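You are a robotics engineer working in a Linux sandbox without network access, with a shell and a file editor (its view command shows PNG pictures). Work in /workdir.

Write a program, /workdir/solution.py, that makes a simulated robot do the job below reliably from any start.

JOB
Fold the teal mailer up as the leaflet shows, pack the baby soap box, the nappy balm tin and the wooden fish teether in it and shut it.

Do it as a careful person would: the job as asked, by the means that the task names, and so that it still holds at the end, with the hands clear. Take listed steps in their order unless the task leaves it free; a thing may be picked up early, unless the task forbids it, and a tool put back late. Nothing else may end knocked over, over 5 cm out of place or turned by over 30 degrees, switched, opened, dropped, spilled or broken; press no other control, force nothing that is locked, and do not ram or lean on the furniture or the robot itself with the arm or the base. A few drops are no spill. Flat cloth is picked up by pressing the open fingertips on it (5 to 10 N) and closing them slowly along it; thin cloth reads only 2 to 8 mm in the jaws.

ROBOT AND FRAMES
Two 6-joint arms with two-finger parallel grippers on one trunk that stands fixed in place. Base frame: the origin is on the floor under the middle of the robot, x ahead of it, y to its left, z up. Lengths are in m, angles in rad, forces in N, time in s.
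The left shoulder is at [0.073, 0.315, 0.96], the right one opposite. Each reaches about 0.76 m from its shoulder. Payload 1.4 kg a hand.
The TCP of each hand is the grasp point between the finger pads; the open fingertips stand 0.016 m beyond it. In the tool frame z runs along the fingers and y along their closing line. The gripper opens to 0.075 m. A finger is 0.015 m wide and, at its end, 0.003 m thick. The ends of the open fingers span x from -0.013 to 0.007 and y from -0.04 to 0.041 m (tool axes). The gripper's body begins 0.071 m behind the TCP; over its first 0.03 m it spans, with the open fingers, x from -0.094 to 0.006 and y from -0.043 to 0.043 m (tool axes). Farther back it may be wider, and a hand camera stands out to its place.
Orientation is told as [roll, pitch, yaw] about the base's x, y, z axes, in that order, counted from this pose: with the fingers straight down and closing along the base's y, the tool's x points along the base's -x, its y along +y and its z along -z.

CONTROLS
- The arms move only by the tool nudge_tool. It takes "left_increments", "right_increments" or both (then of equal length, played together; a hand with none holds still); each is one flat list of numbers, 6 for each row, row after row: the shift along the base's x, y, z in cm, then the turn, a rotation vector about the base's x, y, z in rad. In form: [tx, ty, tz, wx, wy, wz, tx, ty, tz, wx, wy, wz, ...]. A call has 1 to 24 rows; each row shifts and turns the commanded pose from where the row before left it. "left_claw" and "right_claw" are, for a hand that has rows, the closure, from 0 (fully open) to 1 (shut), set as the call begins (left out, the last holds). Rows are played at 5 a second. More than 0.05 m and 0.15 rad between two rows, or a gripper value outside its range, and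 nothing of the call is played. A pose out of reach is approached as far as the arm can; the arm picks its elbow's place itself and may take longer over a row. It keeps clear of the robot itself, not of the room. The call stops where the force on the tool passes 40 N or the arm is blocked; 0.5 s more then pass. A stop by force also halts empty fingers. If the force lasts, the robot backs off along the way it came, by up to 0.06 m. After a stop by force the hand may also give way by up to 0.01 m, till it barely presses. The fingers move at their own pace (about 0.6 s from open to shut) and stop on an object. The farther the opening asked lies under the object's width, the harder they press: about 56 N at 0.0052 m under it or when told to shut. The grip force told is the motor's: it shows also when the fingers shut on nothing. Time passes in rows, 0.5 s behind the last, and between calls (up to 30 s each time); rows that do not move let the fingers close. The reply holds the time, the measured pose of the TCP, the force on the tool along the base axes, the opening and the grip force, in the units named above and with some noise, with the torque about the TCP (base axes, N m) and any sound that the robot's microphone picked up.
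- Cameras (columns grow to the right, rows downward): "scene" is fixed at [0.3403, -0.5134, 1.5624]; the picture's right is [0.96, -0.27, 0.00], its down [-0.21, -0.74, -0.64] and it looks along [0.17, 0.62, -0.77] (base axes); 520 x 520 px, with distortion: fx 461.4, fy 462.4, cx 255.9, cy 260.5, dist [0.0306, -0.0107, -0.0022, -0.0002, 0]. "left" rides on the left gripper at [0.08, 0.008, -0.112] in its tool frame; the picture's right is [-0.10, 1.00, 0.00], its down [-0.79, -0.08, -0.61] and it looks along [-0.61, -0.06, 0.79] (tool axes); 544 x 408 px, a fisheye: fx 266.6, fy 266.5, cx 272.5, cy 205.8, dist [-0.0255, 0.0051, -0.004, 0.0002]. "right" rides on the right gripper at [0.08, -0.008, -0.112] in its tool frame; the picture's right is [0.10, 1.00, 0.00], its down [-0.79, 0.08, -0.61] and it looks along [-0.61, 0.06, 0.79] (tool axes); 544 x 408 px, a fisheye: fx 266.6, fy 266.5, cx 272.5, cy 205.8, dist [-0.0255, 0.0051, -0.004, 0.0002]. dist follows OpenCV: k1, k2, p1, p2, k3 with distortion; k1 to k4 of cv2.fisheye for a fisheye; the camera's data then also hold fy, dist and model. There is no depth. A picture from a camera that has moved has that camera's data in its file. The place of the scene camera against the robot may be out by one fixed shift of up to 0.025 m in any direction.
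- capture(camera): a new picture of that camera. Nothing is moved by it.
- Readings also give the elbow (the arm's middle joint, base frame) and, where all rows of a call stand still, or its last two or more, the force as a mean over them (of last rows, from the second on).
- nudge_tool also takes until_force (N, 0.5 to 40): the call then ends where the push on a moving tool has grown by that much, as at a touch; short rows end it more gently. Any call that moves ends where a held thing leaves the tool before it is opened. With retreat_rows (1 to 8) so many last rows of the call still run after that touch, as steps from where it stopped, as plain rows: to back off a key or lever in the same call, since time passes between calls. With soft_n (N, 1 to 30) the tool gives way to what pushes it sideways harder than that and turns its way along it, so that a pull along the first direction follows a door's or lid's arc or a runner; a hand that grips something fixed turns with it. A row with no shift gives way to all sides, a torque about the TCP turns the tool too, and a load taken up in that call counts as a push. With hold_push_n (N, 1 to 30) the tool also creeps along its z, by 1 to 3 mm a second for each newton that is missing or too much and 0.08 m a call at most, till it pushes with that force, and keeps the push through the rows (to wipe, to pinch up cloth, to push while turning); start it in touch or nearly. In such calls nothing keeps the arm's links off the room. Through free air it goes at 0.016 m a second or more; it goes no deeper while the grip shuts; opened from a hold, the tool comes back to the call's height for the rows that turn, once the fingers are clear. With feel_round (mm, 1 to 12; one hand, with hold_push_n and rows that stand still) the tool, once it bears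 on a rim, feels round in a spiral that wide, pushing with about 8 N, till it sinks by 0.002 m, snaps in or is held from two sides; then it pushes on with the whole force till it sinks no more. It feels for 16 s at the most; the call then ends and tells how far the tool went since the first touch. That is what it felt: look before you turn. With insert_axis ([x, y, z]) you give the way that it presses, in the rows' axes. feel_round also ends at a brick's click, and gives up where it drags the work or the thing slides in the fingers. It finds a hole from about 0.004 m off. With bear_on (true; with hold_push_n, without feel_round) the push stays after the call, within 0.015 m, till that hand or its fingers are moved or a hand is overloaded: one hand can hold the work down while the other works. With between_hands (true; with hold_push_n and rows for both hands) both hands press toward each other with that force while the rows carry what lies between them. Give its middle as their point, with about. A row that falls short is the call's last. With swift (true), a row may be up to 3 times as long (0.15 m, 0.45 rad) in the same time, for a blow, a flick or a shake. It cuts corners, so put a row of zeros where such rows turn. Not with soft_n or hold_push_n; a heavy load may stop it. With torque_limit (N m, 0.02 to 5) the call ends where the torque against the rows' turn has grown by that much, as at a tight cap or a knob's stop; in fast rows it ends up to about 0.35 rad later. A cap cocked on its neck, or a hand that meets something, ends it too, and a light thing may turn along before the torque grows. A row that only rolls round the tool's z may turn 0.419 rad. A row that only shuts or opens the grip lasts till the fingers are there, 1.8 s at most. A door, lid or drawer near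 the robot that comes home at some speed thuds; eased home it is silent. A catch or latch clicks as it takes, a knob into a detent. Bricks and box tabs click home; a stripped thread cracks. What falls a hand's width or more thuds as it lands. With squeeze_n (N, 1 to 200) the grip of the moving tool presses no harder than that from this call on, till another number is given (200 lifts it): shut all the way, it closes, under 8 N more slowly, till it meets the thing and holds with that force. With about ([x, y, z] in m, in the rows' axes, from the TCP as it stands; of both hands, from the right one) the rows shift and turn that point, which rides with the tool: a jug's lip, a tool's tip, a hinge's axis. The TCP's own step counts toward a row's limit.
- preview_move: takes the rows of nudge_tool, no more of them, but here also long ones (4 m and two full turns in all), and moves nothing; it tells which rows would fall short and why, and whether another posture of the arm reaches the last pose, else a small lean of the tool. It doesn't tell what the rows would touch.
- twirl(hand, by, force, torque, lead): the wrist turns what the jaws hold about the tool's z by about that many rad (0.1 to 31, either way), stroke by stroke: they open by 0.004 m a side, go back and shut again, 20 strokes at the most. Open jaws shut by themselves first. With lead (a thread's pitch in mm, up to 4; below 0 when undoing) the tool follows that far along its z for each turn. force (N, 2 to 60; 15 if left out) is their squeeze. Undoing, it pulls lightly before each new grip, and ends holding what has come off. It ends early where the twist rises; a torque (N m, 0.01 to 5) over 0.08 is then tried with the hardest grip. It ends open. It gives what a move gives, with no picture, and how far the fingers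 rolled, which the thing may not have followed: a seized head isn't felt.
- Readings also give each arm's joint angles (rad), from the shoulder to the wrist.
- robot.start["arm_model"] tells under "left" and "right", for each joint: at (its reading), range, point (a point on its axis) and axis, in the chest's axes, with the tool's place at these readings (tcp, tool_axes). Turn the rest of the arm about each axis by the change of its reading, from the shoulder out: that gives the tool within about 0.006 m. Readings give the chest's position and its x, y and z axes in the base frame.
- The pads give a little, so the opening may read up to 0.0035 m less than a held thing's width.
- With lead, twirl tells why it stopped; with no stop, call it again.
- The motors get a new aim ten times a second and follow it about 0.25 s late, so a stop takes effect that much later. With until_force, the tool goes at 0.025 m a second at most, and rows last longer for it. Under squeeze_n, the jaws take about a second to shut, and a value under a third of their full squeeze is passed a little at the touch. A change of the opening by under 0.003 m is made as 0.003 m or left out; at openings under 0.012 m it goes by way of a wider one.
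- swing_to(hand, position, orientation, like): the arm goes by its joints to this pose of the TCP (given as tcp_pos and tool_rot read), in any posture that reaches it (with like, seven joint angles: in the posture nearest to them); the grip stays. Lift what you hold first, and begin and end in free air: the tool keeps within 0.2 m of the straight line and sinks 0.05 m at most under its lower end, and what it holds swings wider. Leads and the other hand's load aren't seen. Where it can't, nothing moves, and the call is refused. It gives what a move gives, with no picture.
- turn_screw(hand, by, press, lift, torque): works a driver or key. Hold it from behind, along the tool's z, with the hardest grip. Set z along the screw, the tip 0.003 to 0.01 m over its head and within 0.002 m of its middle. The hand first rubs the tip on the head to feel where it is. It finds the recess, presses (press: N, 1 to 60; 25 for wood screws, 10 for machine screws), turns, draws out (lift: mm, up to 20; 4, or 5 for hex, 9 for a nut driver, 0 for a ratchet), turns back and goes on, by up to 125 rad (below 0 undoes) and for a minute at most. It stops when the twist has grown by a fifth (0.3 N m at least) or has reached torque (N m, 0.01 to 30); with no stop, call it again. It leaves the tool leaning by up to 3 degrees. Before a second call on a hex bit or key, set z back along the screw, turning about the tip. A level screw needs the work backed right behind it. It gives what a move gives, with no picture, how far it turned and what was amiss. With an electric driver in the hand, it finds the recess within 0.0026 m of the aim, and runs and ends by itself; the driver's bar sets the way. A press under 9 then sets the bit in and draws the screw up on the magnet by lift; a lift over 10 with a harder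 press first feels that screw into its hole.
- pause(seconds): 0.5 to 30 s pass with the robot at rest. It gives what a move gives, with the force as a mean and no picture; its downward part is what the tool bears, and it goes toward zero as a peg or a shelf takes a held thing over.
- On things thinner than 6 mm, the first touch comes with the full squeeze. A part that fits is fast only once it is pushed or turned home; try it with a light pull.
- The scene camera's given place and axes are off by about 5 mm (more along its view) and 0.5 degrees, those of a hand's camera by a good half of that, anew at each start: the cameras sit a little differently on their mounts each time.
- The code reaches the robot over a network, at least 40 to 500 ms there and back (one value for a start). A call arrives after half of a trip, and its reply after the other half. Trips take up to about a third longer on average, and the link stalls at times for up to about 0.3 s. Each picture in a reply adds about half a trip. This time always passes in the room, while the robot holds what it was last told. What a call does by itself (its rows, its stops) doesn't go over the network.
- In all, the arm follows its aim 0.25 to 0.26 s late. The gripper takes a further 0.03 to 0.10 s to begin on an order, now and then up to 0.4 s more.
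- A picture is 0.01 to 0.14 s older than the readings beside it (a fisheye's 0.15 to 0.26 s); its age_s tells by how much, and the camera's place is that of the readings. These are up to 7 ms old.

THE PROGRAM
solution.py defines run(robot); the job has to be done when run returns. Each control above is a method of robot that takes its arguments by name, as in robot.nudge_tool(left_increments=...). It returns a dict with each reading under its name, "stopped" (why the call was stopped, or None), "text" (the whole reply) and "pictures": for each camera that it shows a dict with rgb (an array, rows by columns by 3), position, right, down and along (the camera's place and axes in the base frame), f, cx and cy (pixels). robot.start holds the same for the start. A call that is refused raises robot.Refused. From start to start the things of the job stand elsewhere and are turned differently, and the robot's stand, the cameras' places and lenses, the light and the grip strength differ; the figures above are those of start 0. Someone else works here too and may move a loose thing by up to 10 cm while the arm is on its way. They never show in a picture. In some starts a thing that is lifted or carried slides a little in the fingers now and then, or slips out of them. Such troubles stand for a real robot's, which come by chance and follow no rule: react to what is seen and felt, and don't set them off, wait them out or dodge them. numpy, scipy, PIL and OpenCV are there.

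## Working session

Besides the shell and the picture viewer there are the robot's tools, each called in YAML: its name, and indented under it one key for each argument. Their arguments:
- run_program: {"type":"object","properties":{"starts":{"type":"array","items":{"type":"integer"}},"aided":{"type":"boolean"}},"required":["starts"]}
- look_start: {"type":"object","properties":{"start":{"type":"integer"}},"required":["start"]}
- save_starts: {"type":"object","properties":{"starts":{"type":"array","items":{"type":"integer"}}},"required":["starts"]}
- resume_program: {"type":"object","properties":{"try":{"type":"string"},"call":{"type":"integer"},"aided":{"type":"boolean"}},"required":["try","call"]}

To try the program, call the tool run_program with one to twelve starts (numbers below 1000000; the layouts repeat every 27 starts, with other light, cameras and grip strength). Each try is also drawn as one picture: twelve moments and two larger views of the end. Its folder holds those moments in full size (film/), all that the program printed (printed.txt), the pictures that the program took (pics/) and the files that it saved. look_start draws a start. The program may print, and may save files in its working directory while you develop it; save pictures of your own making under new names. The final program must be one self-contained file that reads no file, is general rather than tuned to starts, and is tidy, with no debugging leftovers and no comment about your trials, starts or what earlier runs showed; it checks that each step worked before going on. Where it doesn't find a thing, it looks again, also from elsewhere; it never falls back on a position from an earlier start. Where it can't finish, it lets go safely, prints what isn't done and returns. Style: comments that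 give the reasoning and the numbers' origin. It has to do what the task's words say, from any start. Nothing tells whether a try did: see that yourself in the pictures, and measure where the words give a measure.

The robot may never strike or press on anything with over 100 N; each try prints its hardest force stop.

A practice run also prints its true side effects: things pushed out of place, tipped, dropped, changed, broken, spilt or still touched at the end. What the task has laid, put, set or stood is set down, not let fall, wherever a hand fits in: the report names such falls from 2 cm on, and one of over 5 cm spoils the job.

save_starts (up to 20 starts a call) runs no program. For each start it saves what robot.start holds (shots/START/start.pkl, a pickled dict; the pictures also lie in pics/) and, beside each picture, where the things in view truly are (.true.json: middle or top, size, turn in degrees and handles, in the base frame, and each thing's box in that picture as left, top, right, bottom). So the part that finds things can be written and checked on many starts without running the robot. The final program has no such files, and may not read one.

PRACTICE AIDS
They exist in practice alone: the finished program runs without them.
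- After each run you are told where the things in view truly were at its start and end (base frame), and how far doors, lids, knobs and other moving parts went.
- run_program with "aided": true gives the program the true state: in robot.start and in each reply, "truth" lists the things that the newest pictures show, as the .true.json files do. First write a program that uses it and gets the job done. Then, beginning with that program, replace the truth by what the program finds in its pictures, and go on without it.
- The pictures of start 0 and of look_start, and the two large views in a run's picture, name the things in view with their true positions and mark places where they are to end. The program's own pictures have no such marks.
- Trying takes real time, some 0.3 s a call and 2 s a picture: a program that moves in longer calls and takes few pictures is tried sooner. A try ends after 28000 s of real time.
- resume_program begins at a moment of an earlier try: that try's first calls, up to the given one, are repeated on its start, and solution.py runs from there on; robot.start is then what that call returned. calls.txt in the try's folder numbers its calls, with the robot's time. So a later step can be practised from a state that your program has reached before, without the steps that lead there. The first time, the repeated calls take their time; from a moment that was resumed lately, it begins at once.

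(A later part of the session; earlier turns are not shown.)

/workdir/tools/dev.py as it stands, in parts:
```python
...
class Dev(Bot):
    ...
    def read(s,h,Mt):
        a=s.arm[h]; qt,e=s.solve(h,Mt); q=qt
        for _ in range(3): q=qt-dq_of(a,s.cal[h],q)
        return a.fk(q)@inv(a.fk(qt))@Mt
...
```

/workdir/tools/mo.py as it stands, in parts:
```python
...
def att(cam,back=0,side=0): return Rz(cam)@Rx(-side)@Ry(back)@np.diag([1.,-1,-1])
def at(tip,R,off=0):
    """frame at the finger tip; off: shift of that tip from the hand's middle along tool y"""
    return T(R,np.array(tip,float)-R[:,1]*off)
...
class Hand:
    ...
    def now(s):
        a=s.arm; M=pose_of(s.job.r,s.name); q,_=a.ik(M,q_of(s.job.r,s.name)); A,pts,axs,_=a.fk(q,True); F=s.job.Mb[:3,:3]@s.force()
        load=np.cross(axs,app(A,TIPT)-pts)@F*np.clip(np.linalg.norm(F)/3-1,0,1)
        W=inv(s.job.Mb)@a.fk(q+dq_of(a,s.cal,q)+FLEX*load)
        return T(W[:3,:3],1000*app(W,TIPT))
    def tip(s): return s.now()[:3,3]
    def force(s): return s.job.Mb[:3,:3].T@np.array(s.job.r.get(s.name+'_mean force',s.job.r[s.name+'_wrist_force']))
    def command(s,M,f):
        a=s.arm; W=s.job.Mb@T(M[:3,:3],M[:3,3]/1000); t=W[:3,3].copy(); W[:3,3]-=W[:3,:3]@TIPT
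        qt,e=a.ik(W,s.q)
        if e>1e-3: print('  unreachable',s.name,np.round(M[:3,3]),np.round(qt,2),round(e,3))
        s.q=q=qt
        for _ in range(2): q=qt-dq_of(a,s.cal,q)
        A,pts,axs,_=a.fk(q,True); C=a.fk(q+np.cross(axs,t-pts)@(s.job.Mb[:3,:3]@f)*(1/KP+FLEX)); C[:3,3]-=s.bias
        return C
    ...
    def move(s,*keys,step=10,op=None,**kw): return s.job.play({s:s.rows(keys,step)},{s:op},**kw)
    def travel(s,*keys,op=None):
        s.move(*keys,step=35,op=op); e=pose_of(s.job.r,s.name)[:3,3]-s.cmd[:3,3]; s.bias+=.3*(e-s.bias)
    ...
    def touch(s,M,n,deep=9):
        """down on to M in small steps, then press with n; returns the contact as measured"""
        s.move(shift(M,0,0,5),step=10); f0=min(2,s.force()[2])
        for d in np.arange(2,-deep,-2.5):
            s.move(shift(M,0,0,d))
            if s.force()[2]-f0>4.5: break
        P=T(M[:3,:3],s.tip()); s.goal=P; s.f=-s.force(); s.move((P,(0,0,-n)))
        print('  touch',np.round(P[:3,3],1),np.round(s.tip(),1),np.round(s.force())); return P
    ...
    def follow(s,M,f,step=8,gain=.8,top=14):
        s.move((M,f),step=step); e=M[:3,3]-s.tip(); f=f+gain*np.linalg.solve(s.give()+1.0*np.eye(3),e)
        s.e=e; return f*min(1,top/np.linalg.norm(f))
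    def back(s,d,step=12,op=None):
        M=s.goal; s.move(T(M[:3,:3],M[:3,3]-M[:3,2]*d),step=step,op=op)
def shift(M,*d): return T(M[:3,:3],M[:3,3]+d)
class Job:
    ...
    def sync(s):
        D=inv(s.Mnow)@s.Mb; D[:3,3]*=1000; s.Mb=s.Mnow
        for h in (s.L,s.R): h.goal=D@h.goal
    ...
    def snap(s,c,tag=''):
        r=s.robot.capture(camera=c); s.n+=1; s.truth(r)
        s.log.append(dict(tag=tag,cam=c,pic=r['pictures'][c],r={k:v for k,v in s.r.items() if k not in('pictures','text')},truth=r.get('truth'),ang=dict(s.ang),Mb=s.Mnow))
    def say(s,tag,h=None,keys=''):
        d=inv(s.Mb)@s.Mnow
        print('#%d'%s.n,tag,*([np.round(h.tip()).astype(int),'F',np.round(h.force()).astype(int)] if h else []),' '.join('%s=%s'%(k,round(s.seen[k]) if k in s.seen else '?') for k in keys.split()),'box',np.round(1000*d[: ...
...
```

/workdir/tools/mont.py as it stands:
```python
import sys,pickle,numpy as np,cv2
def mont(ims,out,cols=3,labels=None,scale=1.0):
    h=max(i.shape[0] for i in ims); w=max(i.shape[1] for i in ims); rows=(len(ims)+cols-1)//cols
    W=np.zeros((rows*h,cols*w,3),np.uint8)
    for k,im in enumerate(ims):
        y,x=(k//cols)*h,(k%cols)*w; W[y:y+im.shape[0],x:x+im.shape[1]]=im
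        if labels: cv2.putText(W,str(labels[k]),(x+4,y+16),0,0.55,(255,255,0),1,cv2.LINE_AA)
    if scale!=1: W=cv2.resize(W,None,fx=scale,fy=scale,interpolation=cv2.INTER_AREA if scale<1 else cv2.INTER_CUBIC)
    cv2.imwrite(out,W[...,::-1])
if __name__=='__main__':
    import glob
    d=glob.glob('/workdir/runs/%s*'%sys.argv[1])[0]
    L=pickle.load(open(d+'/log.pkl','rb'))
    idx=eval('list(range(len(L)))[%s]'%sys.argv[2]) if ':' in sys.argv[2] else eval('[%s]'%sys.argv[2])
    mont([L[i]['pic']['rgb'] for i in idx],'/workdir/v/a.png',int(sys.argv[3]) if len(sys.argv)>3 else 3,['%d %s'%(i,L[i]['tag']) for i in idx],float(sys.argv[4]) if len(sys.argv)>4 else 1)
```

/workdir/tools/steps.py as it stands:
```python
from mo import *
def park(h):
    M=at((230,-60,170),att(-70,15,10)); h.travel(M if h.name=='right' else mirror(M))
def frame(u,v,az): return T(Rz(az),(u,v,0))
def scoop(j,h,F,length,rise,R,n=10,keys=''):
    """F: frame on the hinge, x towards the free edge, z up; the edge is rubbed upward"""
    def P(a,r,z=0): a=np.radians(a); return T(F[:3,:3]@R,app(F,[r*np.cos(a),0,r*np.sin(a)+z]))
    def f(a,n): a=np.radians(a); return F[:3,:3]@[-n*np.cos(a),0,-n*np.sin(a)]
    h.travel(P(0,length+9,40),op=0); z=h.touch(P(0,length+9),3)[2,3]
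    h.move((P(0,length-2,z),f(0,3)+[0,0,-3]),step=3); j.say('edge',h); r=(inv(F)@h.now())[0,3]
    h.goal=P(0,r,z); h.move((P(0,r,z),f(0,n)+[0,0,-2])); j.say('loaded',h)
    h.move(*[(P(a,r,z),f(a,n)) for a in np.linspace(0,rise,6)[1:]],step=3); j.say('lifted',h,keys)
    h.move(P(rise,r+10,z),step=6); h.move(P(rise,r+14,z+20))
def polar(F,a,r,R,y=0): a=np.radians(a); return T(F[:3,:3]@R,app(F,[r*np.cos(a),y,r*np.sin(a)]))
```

resume_program:
  try: "036_start9"
  call: 92
  aided: true

```text
start 9: the program ran to its end; ended at 149 s after 25 calls; force stops 0; side effects: gift mailer is still touched; picture: runs/037_start9/film.png
truly, at the start (base frame, m): teal mailer middle [0.333, 0.003, 0.741], turned -91.0 degrees; baby soap box middle [0.469, 0.451, 0.749], turned 64.0 degrees; teal mailer inside top [0.337, 0.003, 0.743], turned -91.0 degrees; nappy balm tin middle [0.491, 0.267, 0.749], turned -99.0 degrees; wooden fish teether middle [0.286, -0.413, 0.749], turned 152.0 degrees; teal mailer right outer wall middle [0.33, -0.13, 0.741], turned to -0.0 degrees (shut 90.0, open 0.0); teal mailer right wall top middle [0.329, -0.162, 0.741], turned to 0.0 degrees (shut 90.0, open 0.0); teal mailer right front ear middle [0.249, -0.119, 0.741], turned to -0.0 degrees (shut 90.0, open 0.0); teal mailer right back ear middle [0.412, -0.123, 0.741], turned to 0.0 degrees (shut 90.0, open 0.0); teal mailer right inner wall middle [0.329, -0.194, 0.741], turned to 0.0 degrees (shut 90.0, open 0.0); teal mailer front wall middle [0.25, 0.005, 0.741], turned to 0.0 degrees (shut 90.0, open 0.0); teal mailer back wall middle [0.416, 0.001, 0.741], turned to -0.0 degrees (shut 90.0, open 0.0); teal mailer left wall top middle [0.337, 0.167, 0.741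], turned to 0.0 degrees (shut 90.0, open 0.0); teal mailer left outer wall middle [0.336, 0.135, 0.741], turned to -0.0 degrees (shut 90.0, open 0.0); teal mailer left front ear middle [0.254, 0.128, 0.741], turned to -0.0 degrees (shut 90.0, open 0.0); teal mailer left inner wall middle [0.338, 0.199, 0.741], turned to 0.0 degrees (shut 90.0, open 0.0)
truly, at the end (base frame, m): teal mailer middle [0.37, 0.014, 0.741], turned -87.0 degrees; baby soap box middle [0.469, 0.451, 0.749], turned 64.0 degrees; teal mailer inside top [0.374, 0.014, 0.743], turned -87.0 degrees; nappy balm tin middle [0.491, 0.267, 0.749], turned -99.0 degrees; wooden fish teether middle [0.286, -0.413, 0.749], turned 152.0 degrees; teal mailer back wall middle [0.429, 0.016, 0.77], turned to 79.1 degrees (shut 90.0, open 0.0); teal mailer front wall middle [0.287, 0.01, 0.741], turned to 0.0 degrees (shut 90.0, open 0.0); teal mailer left back ear middle [0.434, 0.138, 0.767], turned to -26.3 degrees (shut 90.0, open 0.0); teal mailer left outer wall middle [0.364, 0.146, 0.742], turned to 0.7 degrees (shut 90.0, open 0.0); teal mailer right front ear middle [0.294, -0.114, 0.742], turned to 0.0 degrees (shut 90.0, open 0.0); teal mailer lid middle [0.467, 0.018, 0.84], turned to -27.2 degrees (shut 90.0, open 0.0); teal mailer left wall top middle [0.362, 0.178, 0.742], turned to -0.0 degrees (shut 90.0, open 0.0); teal mailer left front ear middle [0.283, 0.133, 0.742], turned to 0.6 degrees (shut 90.0, open 0.0); teal mailer left lid wing middle [0.462, 0.131, 0.84], turned to 0.1 degrees (shut 90.0, open 0.0); teal mailer left inner wall middle [0.361, 0.21, 0.743], turned to -0.0 degrees (shut 90.0, open 0.0); teal mailer right back ear middle [0.445, -0.104, 0.767], turned to -26.2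 degrees (shut 90.0, open 0.0)
truly, parts that move: teal mailer right outer wall turns from 90 (shut) to 0 (open) degrees: -0 at the start, -0 to 0.5 on the way, 0.2 at the end; teal mailer right wall top turns from 90 (shut) to 0 (open) degrees: 0 at the start, 0 to 0 on the way, 0 at the end; teal mailer right front ear turns from 90 (shut) to 0 (open) degrees: -0 at the start, -0 to -0 on the way, 0 at the end; teal mailer right back ear turns from 90 (shut) to 0 (open) degrees: 0 at the start, -56.6 to 0.1 on the way, -26.2 at the end; teal mailer right inner wall turns from 90 (shut) to 0 (open) degrees: 0 at the start, 0 to 0 on the way, 0 at the end; teal mailer front wall turns from 90 (shut) to 0 (open) degrees: 0 at the start, 0 to 5.4 on the way, 0 at the end; teal mailer back wall turns from 90 (shut) to 0 (open) degrees: -0 at the start, -0 to 154.6 on the way, 79.1 at the end; teal mailer left wall top turns from 90 (shut) to 0 (open) degrees: 0 at the start, 0 to 0 on the way, -0 at the end
state 115.1_0.3167_0.0397_0.7531_0.5037_-0.1784_0.8565.pkl 0.0004 115.3
  touch [-24.7  18.3   5.4] [-26.6  19.5   5.2] [ 0.  1. 22.]
  touch [  43.8 -121.2    3.6] [  45.  -122.4    3.1] [0. 0. 0.]
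#16 edge [  48 -114    3] F [ 0 -4  3]  box [0 0] 0
#17 loaded [  51 -108    4] F [ 0 -6 -2]  box [0 4] 2
#18 lifted [ 46 -80  45] F [ 0  0 -1] F=0 box [0 4] 2
#21 scooped [  47 -110   70] F [-1  1 -1] F=0 box [0 4] 2
  ! ["right hand out of reach, approached as far as the arm can: row 3 (row 3: the arm would meet the robot's body; short by 0.004 m and 0.035 rad)"]
ABORT at [('solution.py', 11)]
calls 25 {'B': 79, 'lid': -27, 'eBR': -26, 'eBL': -26}
```

```bash
cd /workdir; python - <<'E'
s=open('tools/mo.py').read()
s=s.replace("if s.force()[2]-f0>4.5: break","if s.force()[2]>max(7,f0+6): break").replace("deep=9","deep=14")
open('tools/mo.py','w').write(s)
E
cat > solution.py <<'E'
import sys; sys.path.insert(0,'/workdir/tools')
from steps import *
@guarded
def run(j,L,R):
    j.snap('scene'); j.sync()
    R.travel(at((220,40,140),att(-70,10,30)),at((190,-60,130),att(-20,17,0)))
    A=att(180,15,35); L.move(shift(L.goal,0,0,10)); L.move(at((0,30,11),A),step=20); L.move(at((0,52+65,11),A),step=8); L.move(at((0,95,20),A)); j.snap('left','pushed'); j.snap('scene'); j.say('pushed',L,'B'); j.sync()
    H=at((-20,18,4),att(188,38)); L.travel(shift(H,0,0,15)); L.touch(H,22); j.snap('left','hold'); j.sync()
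    F=frame(35,-54,-90); 
    scoop(j,R,F,58.6,40,att(90,17,-12),n=8,keys='F'); j.snap('right','scooped'); j.say('scooped',R,'F')
    A=att(90,17,-45); F=frame(45,-54,-90)
    R.travel(polar(F,25,78,A)); P=R.touch(polar(F,0,67,A),2); F[2,3]=P[2,3]
    R.move((polar(F,0,53,A),(0,0,-1)),step=4); j.say('under',R,'F'); f=np.zeros(3)
    for a,r,back,side in ((14,50,17,-45),(30,48,17,-45),(55,46,17,-45),(85,45,17,-45),(115,45,20,-40),(140,45,24,-30),(152,45,25,-25),(152,45,25,-25)):
        f=R.follow(polar(F,a,r,att(90,back,side)),f,step=5); j.snap('left'); j.say('F%d'%a,R,'F eFL eFR'); print('   e',np.round(R.e),'f',np.round(f))
    R.move((polar(F,120,47,att(90,20,-35)),f/2),polar(F,80,50,A),polar(F,60,80,A)); j.snap('right','end'); j.snap('scene','end'); j.say('end',R,'F eFL eFR')
E
```

```text
(no output)
```

resume_program:
  try: "036_start9"
  call: 92
  aided: true

```text
start 9: the program ran to its end; ended at 160 s after 34 calls; force stops 0; side effects: gift mailer is still touched; picture: runs/038_start9/film.png
truly, at the start (base frame, m): teal mailer middle [0.333, 0.003, 0.741], turned -91.0 degrees; baby soap box middle [0.469, 0.451, 0.749], turned 64.0 degrees; teal mailer inside top [0.337, 0.003, 0.743], turned -91.0 degrees; nappy balm tin middle [0.491, 0.267, 0.749], turned -99.0 degrees; wooden fish teether middle [0.286, -0.413, 0.749], turned 152.0 degrees; teal mailer right outer wall middle [0.33, -0.13, 0.741], turned to -0.0 degrees (shut 90.0, open 0.0); teal mailer right wall top middle [0.329, -0.162, 0.741], turned to 0.0 degrees (shut 90.0, open 0.0); teal mailer right front ear middle [0.249, -0.119, 0.741], turned to -0.0 degrees (shut 90.0, open 0.0); teal mailer right back ear middle [0.412, -0.123, 0.741], turned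 to 0.0 degrees (shut 90.0, open 0.0); teal mailer right inner wall middle [0.329, -0.194, 0.741], turned to 0.0 degrees (shut 90.0, open 0.0); teal mailer front wall middle [0.25, 0.005, 0.741], turned to 0.0 degrees (shut 90.0, open 0.0); teal mailer back wall middle [0.416, 0.001, 0.741], turned to -0.0 degrees (shut 90.0, open 0.0); teal mailer left wall top middle [0.337, 0.167, 0.741], turned to 0.0 degrees (shut 90.0, open 0.0); teal mailer left outer wall middle [0.336, 0.135, 0.741], turned to -0.0 degrees (shut 90.0, open 0.0); teal mailer left front ear middle [0.254, 0.128, 0.741], turned to -0.0 degrees (shut 90.0, open 0.0); teal mailer left inner wall middle [0.338, 0.199, 0.741], turned to 0.0 degrees (shut 90.0, open 0.0)
truly, at the end (base frame, m): teal mailer middle [0.433, 0.014, 0.741], turned -95.0 degrees; baby soap box middle [0.469, 0.451, 0.749], turned 64.0 degrees; teal mailer inside top [0.437, 0.014, 0.743], turned -95.0 degrees; nappy balm tin middle [0.491, 0.267, 0.749], turned -99.0 degrees; wooden fish teether middle [0.286, -0.413, 0.749], turned 152.0 degrees; teal mailer back wall middle [0.494, 0.009, 0.77], turned to 75.1 degrees (shut 90.0, open 0.0); teal mailer front wall middle [0.351, 0.021, 0.742], turned to 0.6 degrees (shut 90.0, open 0.0); teal mailer right front ear middle [0.341, -0.102, 0.742], turned to 0.0 degrees (shut 90.0, open 0.0); teal mailer left outer wall middle [0.444, 0.146, 0.742], turned to 0.4 degrees (shut 90.0, open 0.0); teal mailer left back ear middle [0.513, 0.13, 0.766], turned to -22.2 degrees (shut 90.0, open 0.0); teal mailer lid middle [0.536, 0.005, 0.837], turned to -26.7 degrees (shut 90.0, open 0.0); teal mailer left wall top middle [0.447, 0.179, 0.742], turned to -0.0 degrees (shut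 90.0, open 0.0); teal mailer left front ear middle [0.362, 0.144, 0.742], turned to 0.1 degrees (shut 90.0, open 0.0); teal mailer left lid wing middle [0.546, 0.118, 0.837], turned to 0.1 degrees (shut 90.0, open 0.0); teal mailer right outer wall middle [0.422, -0.118, 0.742], turned to 0.0 degrees (shut 90.0, open 0.0); teal mailer right back ear middle [0.492, -0.113, 0.766], turned to -22.1 degrees (shut 90.0, open 0.0)
truly, parts that move: teal mailer right outer wall turns from 90 (shut) to 0 (open) degrees: -0 at the start, -0 to -0 on the way, 0 at the end; teal mailer right wall top turns from 90 (shut) to 0 (open) degrees: 0 at the start, 0 to 0 on the way, -0 at the end; teal mailer right front ear turns from 90 (shut) to 0 (open) degrees: -0 at the start, -0 to -0 on the way, 0 at the end; teal mailer right back ear turns from 90 (shut) to 0 (open) degrees: 0 at the start, -26.3 to 0 on the way, -22.1 at the end; teal mailer right inner wall turns from 90 (shut) to 0 (open) degrees: 0 at the start, 0 to 0 on the way, -0 at the end; teal mailer front wall turns from 90 (shut) to 0 (open) degrees: 0 at the start, 0 to 1.3 on the way, 0.6 at the end; teal mailer back wall turns from 90 (shut) to 0 (open) degrees: -0 at the start, -0 to 80.7 on the way, 75.1 at the end; teal mailer left wall top turns from 90 (shut) to 0 (open) degrees: 0 at the start, 0 to 0 on the way, -0 at the end
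state 115.1_0.3167_0.0397_0.7531_0.5037_-0.1784_0.8565.pkl 0.0003 115.3
#8 pushed [ 1 96 19] F [ 2  3 -3] B=75 box [ 0 63] -6
  touch [-18.1  19.9   5.6] [-19.9  18.3   4.3] [ 0.  1. 19.]
  touch [  34.5 -122.8    1.7] [  34.4 -123.5    1.4] [1. 1. 2.]
#24 edge [  38 -114    1] F [ 2 -5  3]  box [0 0] 0
#25 loaded [  38 -114    1] F [ 1 -7  0]  box [0 0] 0
#26 lifted [ 36 -84  42] F [0 0 0] F=1 box [0 1] 0
#29 scooped [  34 -111   70] F [ 1  0 -2] F=1 box [0 1] 0
  ! ["right hand out of reach, approached as far as the arm can: row 3 (row 3: the arm would meet the robot's body; short by 0.01 m and 0.0 rad)"]
ABORT at [('solution.py', 12)]
calls 34 {'B': 75, 'lid': -27, 'eBR': -22, 'eBL': -22}
```

```bash
cd /workdir; python - <<'E'
s=open('tools/mo.py').read()
s=s.replace("    def back(s,","""    def preview(s,*Ms):
        q=s.q; A=s.cmd; rows=[]
        for M in Ms:
            B=s.command(M,np.zeros(3)); rows+=list(100*(B[:3,3]-A[:3,3]))+list(lg(B[:3,:3]@A[:3,:3].T)); A=B
        out=np.round(s.q,1); s.q=q
        return out,s.job.robot.preview_move(**{s.name+'_increments':[float(x) for x in rows]})['text']
    def back(s,""")
open('tools/mo.py','w').write(s)
E
sed -n 112,128p runs/038_start9/calls.txt; cat > solution.py <<'E'
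import sys; sys.path.insert(0,'/workdir/tools')
from steps import *
@guarded
def run(j,L,R):
    F=frame(35,-54,-90)
    for o in ((90,17,-45),(90,17,-38),(90,5,-45),(90,-10,-45),(70,25,-38),(110,5,-45),(130,-10,-40),(50,40,-25)):
        print(o,*R.preview(polar(F,25,78,att(*o)),polar(F,0,67,att(*o))))
    h=R; r=(inv(F)@h.now())[0,3]; z=1.4; A=att(90,17,-12); n=8
    def P(a,r,z=0): a=np.radians(a); return T(F[:3,:3]@A,app(F,[r*np.cos(a),0,r*np.sin(a)+z]))
    def f(a,n): a=np.radians(a); return F[:3,:3]@[-n*np.cos(a),0,-n*np.sin(a)]
    j.snap('right','loaded')
    for a in (1.5,3,4.5,6,9,12,16):
        h.move((P(a,r,z),f(a,n))); j.snap('right',a); j.say('a%s'%a,h,'F'); print(np.round(h.tip(),1))
E
```

```text
112 143.2 s nudge_tool
113 144.1 s nudge_tool
114 145.1 s nudge_tool
115 146.2 s nudge_tool
116 148.0 s nudge_tool
117 149.2 s nudge_tool
118 152.9 s nudge_tool
119 154.1 s nudge_tool
120 155.5 s nudge_tool
121 155.7 s capture
122 157.6 s nudge_tool
123 158.9 s nudge_tool
124 159.2 s capture
125 159.5 s capture
126 159.9 s capture
```

resume_program:
  try: "038_start9"
  call: 117
  aided: true

```text
start 9: the program ran to its end; ended at 161 s after 23 calls; force stops 0; side effects: gift mailer is still touched; picture: runs/039_start9/film.png
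truly, at the start (base frame, m): teal mailer middle [0.333, 0.003, 0.741], turned -91.0 degrees; baby soap box middle [0.469, 0.451, 0.749], turned 64.0 degrees; teal mailer inside top [0.337, 0.003, 0.743], turned -91.0 degrees; nappy balm tin middle [0.491, 0.267, 0.749], turned -99.0 degrees; wooden fish teether middle [0.286, -0.413, 0.749], turned 152.0 degrees; teal mailer right outer wall middle [0.33, -0.13, 0.741], turned to -0.0 degrees (shut 90.0, open 0.0); teal mailer right wall top middle [0.329, -0.162, 0.741], turned to 0.0 degrees (shut 90.0, open 0.0); teal mailer right front ear middle [0.249, -0.119, 0.741], turned to -0.0 degrees (shut 90.0, open 0.0); teal mailer right back ear middle [0.412, -0.123, 0.741], turned to 0.0 degrees (shut 90.0, open 0.0); teal mailer right inner wall middle [0.329, -0.194, 0.741], turned to 0.0 degrees (shut 90.0, open 0.0); teal mailer front wall middle [0.25, 0.005, 0.741], turned to 0.0 degrees (shut 90.0, open 0.0); teal mailer back wall middle [0.416, 0.001, 0.741], turned to -0.0 degrees (shut 90.0, open 0.0); teal mailer left wall top middle [0.337, 0.167, 0.741], turned to 0.0 degrees (shut 90.0, open 0.0); teal mailer left outer wall middle [0.336, 0.135, 0.741], turned to -0.0 degrees (shut 90.0, open 0.0); teal mailer left front ear middle [0.254, 0.128, 0.741], turned to -0.0 degrees (shut 90.0, open 0.0); teal mailer left inner wall middle [0.338, 0.199, 0.741], turned to 0.0 degrees (shut 90.0, open 0.0)
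truly, at the end (base frame, m): teal mailer middle [0.433, 0.014, 0.741], turned -95.0 degrees; baby soap box middle [0.469, 0.451, 0.749], turned 64.0 degrees; teal mailer inside top [0.437, 0.014, 0.743], turned -95.0 degrees; nappy balm tin middle [0.491, 0.267, 0.749], turned -99.0 degrees; wooden fish teether middle [0.286, -0.413, 0.749], turned 152.0 degrees; teal mailer front wall middle [0.351, 0.021, 0.742], turned to 0.6 degrees (shut 90.0, open 0.0); teal mailer back wall middle [0.495, 0.009, 0.77], turned to 75.1 degrees (shut 90.0, open 0.0); teal mailer right front ear middle [0.342, -0.102, 0.742], turned to 0.0 degrees (shut 90.0, open 0.0); teal mailer left outer wall middle [0.444, 0.146, 0.742], turned to 0.3 degrees (shut 90.0, open 0.0); teal mailer left back ear middle [0.513, 0.13, 0.766], turned to -22.2 degrees (shut 90.0, open 0.0); teal mailer lid middle [0.537, 0.006, 0.837], turned to -26.7 degrees (shut 90.0, open 0.0); teal mailer left wall top middle [0.447, 0.179, 0.742], turned to -0.0 degrees (shut 90.0, open 0.0); teal mailer left front ear middle [0.362, 0.144, 0.742], turned to 0.1 degrees (shut 90.0, open 0.0); teal mailer right outer wall middle [0.422, -0.118, 0.742], turned to 0.0 degrees (shut 90.0, open 0.0); teal mailer left lid wing middle [0.547, 0.118, 0.837], turned to 0.1 degrees (shut 90.0, open 0.0); teal mailer right back ear middle [0.493, -0.113, 0.766], turned to -22.1 degrees (shut 90.0, open 0.0)
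truly, parts that move: teal mailer right outer wall turns from 90 (shut) to 0 (open) degrees: -0 at the start, -0 to -0 on the way, 0 at the end; teal mailer right wall top turns from 90 (shut) to 0 (open) degrees: 0 at the start, 0 to 0 on the way, -0 at the end; teal mailer right front ear turns from 90 (shut) to 0 (open) degrees: -0 at the start, -0 to -0 on the way, 0 at the end; teal mailer right back ear turns from 90 (shut) to 0 (open) degrees: 0 at the start, -26.3 to 0 on the way, -22.1 at the end; teal mailer right inner wall turns from 90 (shut) to 0 (open) degrees: 0 at the start, 0 to 0 on the way, -0 at the end; teal mailer front wall turns from 90 (shut) to 0 (open) degrees: 0 at the start, 0 to 4 on the way, 0.6 at the end; teal mailer back wall turns from 90 (shut) to 0 (open) degrees: -0 at the start, -0 to 80.7 on the way, 75.1 at the end; teal mailer left wall top turns from 90 (shut) to 0 (open) degrees: 0 at the start, 0 to 0 on the way, -0 at the end
state 149.2_0.4439_0.0407_0.7578_0.3095_-0.0102_0.7627.pkl 0.0005 149.2
(90, 17, -45) [ 1.2  0.7  2.4 -0.5  2.2 -0.6] right hand would fall short: row 2 (row 2: the arm would meet the robot's body; short by 0.014 m and 0.0 rad; no clear posture reaches the last pose from here; it does with the tool turned by [-0.157, 0.192, -0.07] rad about the base axes)
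(90, 17, -38) [ 1.1  0.6  2.3 -0.3  2.  -0.6] every row is in reach
(90, 5, -45) [ 1.2  0.7  2.1 -0.   2.3 -0.4] right hand would fall short: row 2 (row 2: the arm would meet the robot's body; short by 0.011 m and 0.0 rad; no clear posture reaches the last pose from here; it does with the tool turned by [-0.122, 0.209, -0.105] rad about the base axes)
(90, -10, -45) [ 1.2  0.9  1.7  0.5  2.4 -0.2] right hand would fall short: row 2 (row 2: the arm would meet the robot's body; short by 0.007 m and 0.0 rad; no clear posture reaches the last pose from here; it does with the tool turned by [-0.192, 0.035, -0.175] rad about the base axes)
(70, 25, -38) [ 1.2  0.6  2.2 -0.3  2.2 -0.3] every row is in reach
(110, 5, -45) [ 1.2  0.7  2.4 -0.5  2.1 -0.8] right hand would fall short: row 2 (row 2: the arm would meet the robot's body; short by 0.02 m and 0.0 rad; no clear posture reaches the last pose from here; it does with the tool turned by [-0.192, 0.157, -0.105] rad about the base axes)
(130, -10, -40) [ 1.2  0.7  2.3 -0.4  2.1 -1.1] right hand would fall short: row 2 (row 2: the arm would meet the robot's body; short by 0.022 m and 0.0 rad; no clear posture reaches the last pose from here; it does with the tool turned by [-0.209, 0.087, -0.14] rad about the base axes)
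(50, 40, -25) [ 1.1  0.6  2.4 -0.4  2.1 -0. ] every row is in reach
#3 a1.5 [  39 -114    1] F [ 1 -7 -2] F=1 box [0 0] 0
[  39.  -113.6    1.4]
#5 a3 [  38 -112    4] F [-1 -6 -2] F=2 box [0 1] 1
[  38.3 -112.     3.6]
#7 a4.5 [  39 -112    4] F [ 0 -6 -3] F=3 box [0 1] 1
[  38.8 -112.3    3.9]
#9 a6 [  39 -112    6] F [ 0 -6 -3] F=4 box [0 1] 1
[  39.  -112.3    5.5]
#11 a9 [ 32 -91  18] F [-1  0 -2] F=1 box [0 1] 1
[ 31.5 -90.7  17.9]
#13 a12 [ 30 -87  22] F [ 1  0 -1] F=1 box [0 1] 1
[ 29.8 -87.   22.2]
#15 a16 [ 30 -87  25] F [-1  0 -2] F=1 box [0 1] 1
[ 30.3 -86.8  25.5]
calls 15 {'B': 75, 'lid': -27, 'eBR': -22, 'eBL': -22}
```

```bash
cd /workdir; python - <<'E'
import pickle,sys,cv2,numpy as np
sys.path.insert(0,'tools')
from mont import mont
L=pickle.load(open('runs/039_start9/log.pkl','rb'))
ims=[cv2.resize(l['pic']['rgb'][130:250,190:330],None,fx=3,fy=3,interpolation=cv2.INTER_CUBIC) for l in L[:6]]
ims=[np.clip(255*(i/255.)**.6,0,255).astype(np.uint8) for i in ims]
mont(ims+[L[0]['pic']['rgb']],'v/a.png',4,[l['tag'] for l in L[:6]]+['full'])
E
```

```text
(no output)
```

View /workdir/v/a.png

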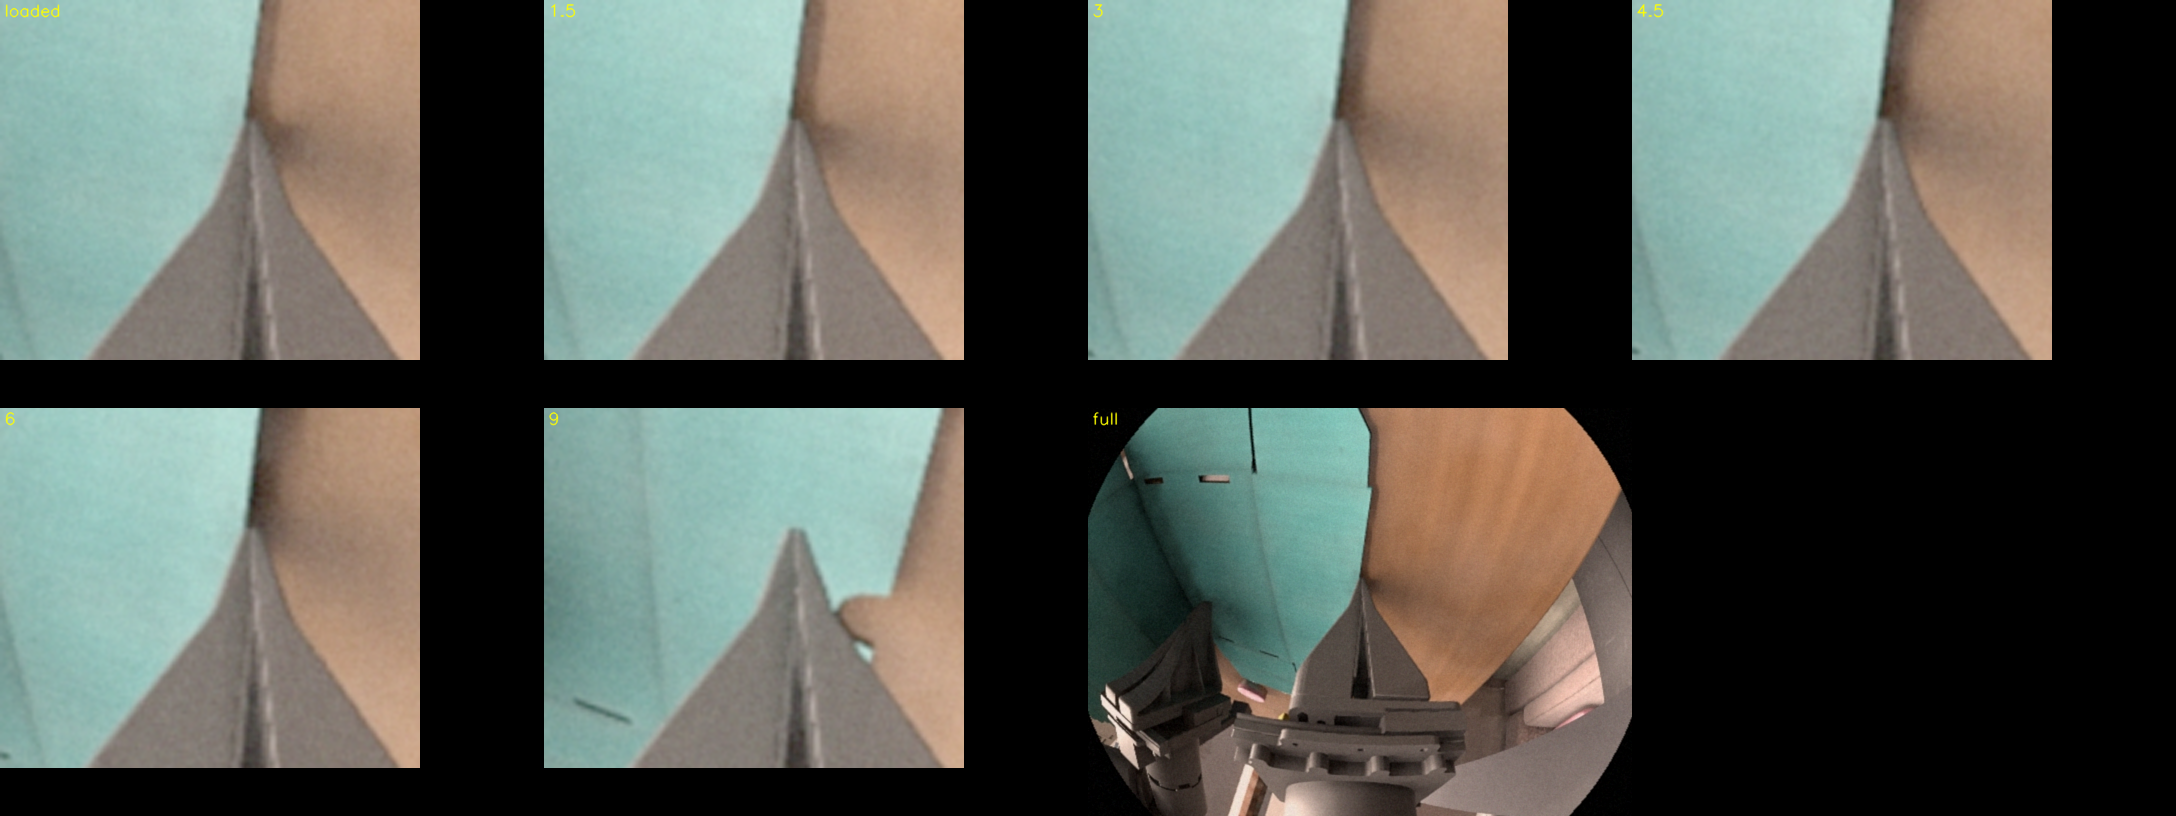

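```bash
cd /workdir; cat > solution.py <<'E'
import sys; sys.path.insert(0,'/workdir/tools')
from steps import *
@guarded
def run(j,L,R):
    F=frame(35,-54,-90); L.move((L.goal,(0,0,-30))); print(L.force())
    h=R; r=(inv(F)@h.now())[0,3]; z=1.4; A=att(90,17,-12); n=16
    def P(a,r,z=0): a=np.radians(a); return T(F[:3,:3]@A,app(F,[r*np.cos(a),0,r*np.sin(a)+z]))
    def f(a,n): a=np.radians(a); return F[:3,:3]@[-n*np.cos(a),0,-n*np.sin(a)]
    h.move((P(0,r,z),f(0,n)+[0,0,-2])); j.snap('right'); j.say('loaded',h,'F')
    for a in (4,8,12,16,22,28,34,40):
        h.move((P(a,r,z),f(a,n))); j.snap('right',a); j.say('a%s'%a,h,'F'); print(np.round(h.tip(),1))
E
```

```text
(no output)
```

resume_program:
  try: "038_start9"
  call: 117
  aided: true

```text
start 9: the program ran to its end; ended at 162 s after 19 calls; force stops 0; side effects: gift mailer is still touched; picture: runs/040_start9/film.png
truly, at the start (base frame, m): teal mailer middle [0.333, 0.003, 0.741], turned -91.0 degrees; baby soap box middle [0.469, 0.451, 0.749], turned 64.0 degrees; teal mailer inside top [0.337, 0.003, 0.743], turned -91.0 degrees; nappy balm tin middle [0.491, 0.267, 0.749], turned -99.0 degrees; wooden fish teether middle [0.286, -0.413, 0.749], turned 152.0 degrees; teal mailer right outer wall middle [0.33, -0.13, 0.741], turned to -0.0 degrees (shut 90.0, open 0.0); teal mailer right wall top middle [0.329, -0.162, 0.741], turned to 0.0 degrees (shut 90.0, open 0.0); teal mailer right front ear middle [0.249, -0.119, 0.741], turned to -0.0 degrees (shut 90.0, open 0.0); teal mailer right back ear middle [0.412, -0.123, 0.741], turned to 0.0 degrees (shut 90.0, open 0.0); teal mailer right inner wall middle [0.329, -0.194, 0.741], turned to 0.0 degrees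 (shut 90.0, open 0.0); teal mailer front wall middle [0.25, 0.005, 0.741], turned to 0.0 degrees (shut 90.0, open 0.0); teal mailer back wall middle [0.416, 0.001, 0.741], turned to -0.0 degrees (shut 90.0, open 0.0); teal mailer left wall top middle [0.337, 0.167, 0.741], turned to 0.0 degrees (shut 90.0, open 0.0); teal mailer left outer wall middle [0.336, 0.135, 0.741], turned to -0.0 degrees (shut 90.0, open 0.0); teal mailer left front ear middle [0.254, 0.128, 0.741], turned to -0.0 degrees (shut 90.0, open 0.0); teal mailer left inner wall middle [0.338, 0.199, 0.741], turned to 0.0 degrees (shut 90.0, open 0.0)
truly, at the end (base frame, m): teal mailer middle [0.439, 0.014, 0.741], turned -92.0 degrees; baby soap box middle [0.469, 0.451, 0.749], turned 64.0 degrees; teal mailer inside top [0.443, 0.014, 0.743], turned -92.0 degrees; nappy balm tin middle [0.491, 0.267, 0.749], turned -99.0 degrees; wooden fish teether middle [0.286, -0.413, 0.749], turned 152.0 degrees; teal mailer back wall middle [0.5, 0.012, 0.77], turned to 75.5 degrees (shut 90.0, open 0.0); teal mailer front wall middle [0.356, 0.017, 0.742], turned to 0.1 degrees (shut 90.0, open 0.0); teal mailer right front ear middle [0.353, -0.107, 0.742], turned to 0.3 degrees (shut 90.0, open 0.0); teal mailer left outer wall middle [0.443, 0.146, 0.742], turned to 0.6 degrees (shut 90.0, open 0.0); teal mailer left back ear middle [0.512, 0.133, 0.766], turned to -22.1 degrees (shut 90.0, open 0.0); teal mailer lid middle [0.541, 0.01, 0.837], turned to -26.4 degrees (shut 90.0, open 0.0); teal mailer left front ear middle [0.361, 0.14, 0.742], turned to 0.6 degrees (shut 90.0, open 0.0); teal mailer left wall top middle [0.444, 0.179, 0.742], turned to -0.0 degrees (shut 90.0, open 0.0); teal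 mailer right outer wall middle [0.434, -0.119, 0.742], turned to 0.4 degrees (shut 90.0, open 0.0); teal mailer left lid wing middle [0.545, 0.124, 0.838], turned to 0.1 degrees (shut 90.0, open 0.0); teal mailer right back ear middle [0.504, -0.11, 0.766], turned to -21.9 degrees (shut 90.0, open 0.0)
truly, parts that move: teal mailer right outer wall turns from 90 (shut) to 0 (open) degrees: -0 at the start, -0 to 0.4 on the way, 0.4 at the end; teal mailer right wall top turns from 90 (shut) to 0 (open) degrees: 0 at the start, 0 to 0 on the way, -0 at the end; teal mailer right front ear turns from 90 (shut) to 0 (open) degrees: -0 at the start, -0 to 0.3 on the way, 0.3 at the end; teal mailer right back ear turns from 90 (shut) to 0 (open) degrees: 0 at the start, -22.2 to 0 on the way, -21.9 at the end; teal mailer right inner wall turns from 90 (shut) to 0 (open) degrees: 0 at the start, 0 to 0 on the way, 0 at the end; teal mailer front wall turns from 90 (shut) to 0 (open) degrees: 0 at the start, 0 to 0.2 on the way, 0.1 at the end; teal mailer back wall turns from 90 (shut) to 0 (open) degrees: -0 at the start, -0 to 75.5 on the way, 75.5 at the end; teal mailer left wall top turns from 90 (shut) to 0 (open) degrees: 0 at the start, 0 to 0 on the way, -0 at the end
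state 149.2_0.4439_0.0407_0.7578_0.3095_-0.0102_0.7627.pkl 0.0005 149.2
[ 0.8805  3.4964 26.1   ]
#3 loaded [ 28 -64  21] F [ 0  0 -1] F=0 box [0 6] 3
#5 a4 [ 24 -59  28] F [ 0 -1 -2] F=0 box [0 6] 3
[ 24.4 -58.9  28.5]
#7 a8 [ 25 -59  32] F [-3  1 -1] F=0 box [0 6] 3
[ 24.6 -58.9  31.8]
#9 a12 [ 27 -61  33] F [-2  2 -2] F=0 box [0 6] 3
[ 27.  -60.8  33.5]
#11 a16 [ 29 -61  36] F [-3  2 -2] F=0 box [0 6] 3
[ 29.  -61.1  36. ]
#13 a22 [ 33 -63  39] F [-1  0 -1] F=0 box [0 6] 3
[ 32.5 -63.3  38.9]
#15 a28 [ 35 -65  42] F [ 1  0 -3] F=0 box [0 6] 3
[ 34.7 -64.8  41.9]
#17 a34 [ 36 -67  44] F [ 1 -1 -1] F=0 box [0 6] 3
[ 36.5 -66.6  44.3]
#19 a40 [ 39 -68  45] F [-1  0 -1] F=0 box [0 6] 3
[ 38.6 -67.5  45.2]
calls 19 {'B': 76, 'lid': -26, 'eBR': -22, 'eBL': -22}
```

```bash
cd /workdir; sed -n 100,112p runs/038_start9/calls.txt | tr '\n' ';'; cat > solution.py <<'E'
import sys; sys.path.insert(0,'/workdir/tools')
from steps import *
@guarded
def run(j,L,R):
    h=R; L.move((L.goal,(0,0,-28)))
    for op,back,side,n in ((0,17,-12,9),(30,17,-12,9),(30,17,-25,9),(40,3,-10,9),(0,17,-3,9),(30,17,-12,5),(30,17,-36,7)):
        j.snap('right'); j.sync(); F=frame(28,-54,-90); A=att(90,back,side); O=T(p=(0,-op/2,0))
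        def P(a,r,z=0): a=np.radians(a); return T(F[:3,:3]@A,app(F,[r*np.cos(a),0,r*np.sin(a)+z]))@O
        def f(a,n): a=np.radians(a); return F[:3,:3]@[-n*np.cos(a),0,-n*np.sin(a)]
        def tip(): return (inv(F)@h.now()@inv(O))[:3,3]
        h.move(P(0,68,15),op=op,step=15); h.touch(P(0,68),4); z=tip()[2]
        h.move((P(0,57,z),f(0,4)+[0,0,-4]),step=3); r=tip()[0]; z1=tip()[2]
        h.goal=P(0,r,z); h.move((P(0,r,z),f(0,n)+[0,0,-5])); t=tip(); out=[np.round([z,r,z1,t[0],t[2]],1),np.round(h.force())]
        for a in (6,12):
            h.move(*[(P(a-k,r,z),f(a-k,n)) for k in (4,2,0)]); j.snap('right',a); out+=[round(j.seen.get('F',-99),1),np.round(tip()-t,1)[[0,2]],np.round(h.force())]
        print('VAR',op,back,side,n,*out); h.move(P(12,70,z+5))
E
```

```text
100 128.8 s capture;101 131.3 s nudge_tool;102 132.3 s nudge_tool;103 133.2 s nudge_tool;104 134.2 s nudge_tool;105 135.1 s nudge_tool;106 136.1 s nudge_tool;107 137.0 s nudge_tool;108 138.4 s nudge_tool;109 138.6 s capture;110 140.7 s nudge_tool;111 142.2 s nudge_tool;112 143.2 s nudge_tool;
```

resume_program:
  try: "038_start9"
  call: 108
  aided: true

```text
start 9: the program ran to its end; ended at 194 s after 55 calls; force stops 0; side effects: gift mailer is still touched; gift mailer front is still touched; picture: runs/041_start9/film.png
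truly, at the start (base frame, m): teal mailer middle [0.333, 0.003, 0.741], turned -91.0 degrees; baby soap box middle [0.469, 0.451, 0.749], turned 64.0 degrees; teal mailer inside top [0.337, 0.003, 0.743], turned -91.0 degrees; nappy balm tin middle [0.491, 0.267, 0.749], turned -99.0 degrees; wooden fish teether middle [0.286, -0.413, 0.749], turned 152.0 degrees; teal mailer right outer wall middle [0.33, -0.13, 0.741], turned to -0.0 degrees (shut 90.0, open 0.0); teal mailer right wall top middle [0.329, -0.162, 0.741], turned to 0.0 degrees (shut 90.0, open 0.0); teal mailer right front ear middle [0.249, -0.119, 0.741], turned to -0.0 degrees (shut 90.0, open 0.0); teal mailer right back ear middle [0.412, -0.123, 0.741], turned to 0.0 degrees (shut 90.0, open 0.0); teal mailer right inner wall middle [0.329, -0.194, 0.741], turned to 0.0 degrees (shut 90.0, open 0.0); teal mailer front wall middle [0.25, 0.005, 0.741], turned to 0.0 degrees (shut 90.0, open 0.0); teal mailer back wall middle [0.416, 0.001, 0.741], turned to -0.0 degrees (shut 90.0, open 0.0); teal mailer left wall top middle [0.337, 0.167, 0.741], turned to 0.0 degrees (shut 90.0, open 0.0); teal mailer left outer wall middle [0.336, 0.135, 0.741], turned to -0.0 degrees (shut 90.0, open 0.0); teal mailer left front ear middle [0.254, 0.128, 0.741], turned to -0.0 degrees (shut 90.0, open 0.0); teal mailer left inner wall middle [0.338, 0.199, 0.741], turned to 0.0 degrees (shut 90.0, open 0.0)
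truly, at the end (base frame, m): teal mailer middle [0.433, 0.014, 0.741], turned -95.0 degrees; baby soap box middle [0.469, 0.451, 0.749], turned 64.0 degrees; teal mailer inside top [0.437, 0.014, 0.743], turned -95.0 degrees; nappy balm tin middle [0.491, 0.267, 0.749], turned -99.0 degrees; wooden fish teether middle [0.286, -0.413, 0.749], turned 152.0 degrees; teal mailer front wall middle [0.35, 0.022, 0.742], turned to 0.3 degrees (shut 90.0, open 0.0); teal mailer back wall middle [0.494, 0.009, 0.77], turned to 74.8 degrees (shut 90.0, open 0.0); teal mailer right front ear middle [0.34, -0.101, 0.742], turned to -0.0 degrees (shut 90.0, open 0.0); teal mailer left outer wall middle [0.444, 0.146, 0.742], turned to 0.0 degrees (shut 90.0, open 0.0); teal mailer left back ear middle [0.513, 0.129, 0.766], turned to -22.2 degrees (shut 90.0, open 0.0); teal mailer lid middle [0.536, 0.005, 0.837], turned to -26.6 degrees (shut 90.0, open 0.0); teal mailer left wall top middle [0.447, 0.179, 0.742], turned to -0.0 degrees (shut 90.0, open 0.0); teal mailer left front ear middle [0.362, 0.145, 0.742], turned to 0.1 degrees (shut 90.0, open 0.0); teal mailer right outer wall middle [0.421, -0.118, 0.741], turned to 0.0 degrees (shut 90.0, open 0.0); teal mailer left lid wing middle [0.547, 0.118, 0.837], turned to 0.1 degrees (shut 90.0, open 0.0); teal mailer right back ear middle [0.491, -0.113, 0.766], turned to -22.2 degrees (shut 90.0, open 0.0)
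truly, parts that move: teal mailer right outer wall turns from 90 (shut) to 0 (open) degrees: -0 at the start, -0 to -0 on the way, 0 at the end; teal mailer right wall top turns from 90 (shut) to 0 (open) degrees: 0 at the start, 0 to 0 on the way, 0 at the end; teal mailer right front ear turns from 90 (shut) to 0 (open) degrees: -0 at the start, -0 to -0 on the way, -0 at the end; teal mailer right back ear turns from 90 (shut) to 0 (open) degrees: 0 at the start, -26.3 to 0 on the way, -22.2 at the end; teal mailer right inner wall turns from 90 (shut) to 0 (open) degrees: 0 at the start, 0 to 0 on the way, -0 at the end; teal mailer front wall turns from 90 (shut) to 0 (open) degrees: 0 at the start, 0 to 9.9 on the way, 0.3 at the end; teal mailer back wall turns from 90 (shut) to 0 (open) degrees: -0 at the start, -0 to 80.7 on the way, 74.8 at the end; teal mailer left wall top turns from 90 (shut) to 0 (open) degrees: 0 at the start, 0 to 0 on the way, -0 at the end
state 138.4_0.4437_0.0408_0.7578_0.3046_-0.1748_0.8883.pkl 0.0004 138.4
  touch [  26.5 -121.9    2.6] [  28.5 -125.2    1.1] [ 2. -0.  2.]
VAR 0 17 -12 9 [ 1.1 59.8  0.7 60.2  0.6] [ 1. -9.  2.] 4.5 [-0.5  4.1] [ 1. -8. -2.] 9.9 [-1.9  9.4] [-1. -6. -5.]
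  touch [  28.8 -107.4    5.1] [  29.4 -107.7    4.2] [ 0. -1.  3.]
VAR 30 17 -12 9 [ 1.1 58.   0.9 56.9  0.8] [ 2. -7.  4.] 3.4 [0.2 3.5] [ 1. -6. -3.] 0.3 [-26.7  18.2] [-1. -0. -1.]
  touch [  27.8 -108.6   10.1] [  28.5 -110.7    8.8] [1. 0. 1.]
VAR 30 17 -25 9 [ 2.6 68.7  3.  52.5  9. ] [ 2. -2.  1.] 0.3 [-8.5 11.7] [-1.  0. -1.] 0.3 [-8.5 17.6] [-2.  2. -0.]
  touch [  28.7 -101.5    4. ] [  27.3 -101.3    4. ] [-2.  1.  4.]
  ! ['right hand out of reach, approached as far as the arm can: row 4 (row 4: the arm would meet the other arm; short by 0.006 m and 0.017 rad)']
ABORT at [('solution.py', 12)]
calls 55 {'B': 75, 'lid': -27, 'eBR': -22, 'eBL': -22}
```

```bash
cd /workdir; cat > solution.py <<'E'
import sys; sys.path.insert(0,'/workdir/tools')
from steps import *
@guarded
def run(j,L,R):
    h=R; L.move((L.goal,(0,0,-30))); n=12
    j.snap('right'); j.sync(); F=frame(28,-54,-90)
    def P(a,r,z=0): A=att(90,17,-10); a=np.radians(a); return T(F[:3,:3]@A,app(F,[r*np.cos(a),0,r*np.sin(a)+z]))
    def f(a,n): t=min(4,a/3); a=np.radians(a); return F[:3,:3]@[-n*np.cos(a)-t*np.sin(a),0,-n*np.sin(a)+t*np.cos(a)]
    def tip(): return (inv(F)@h.now())[:3,3]
    h.move(P(0,68,15),op=0,step=15); h.touch(P(0,68),4); z=tip()[2]
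    h.move((P(0,57,z),f(0,4)+[0,0,-4]),step=3); r=tip()[0]; z=tip()[2]
    h.goal=P(0,r,z); h.move((P(0,r,z),f(0,n)+[0,0,-6])); t=tip(); j.snap('right'); j.say('loaded',h,'F'); print(np.round(t,1))
    for a in (6,12,18,24,30,36,42,48,54,60):
        h.move(*[(P(a-k,r,z),f(a-k,n)) for k in (4,2,0)]); j.snap('right',a); j.say('a%d'%a,h,'F'); t=(inv(F)@inv(inv(j.Mb)@j.Mnow@np.diag([1,1,1,.001]))@np.diag([1,1,1,1.])@h.now())[:3,3] if 0 else tip()
        b=np.radians(j.seen['F']); print('    along/off',np.round([t[0]*np.cos(b)+(t[2]-1.4)*np.sin(b),-t[0]*np.sin(b)+(t[2]-1.4)*np.cos(b)],1))
        if j.seen['F']<a/2-2: break
E
```

```text
(no output)
```

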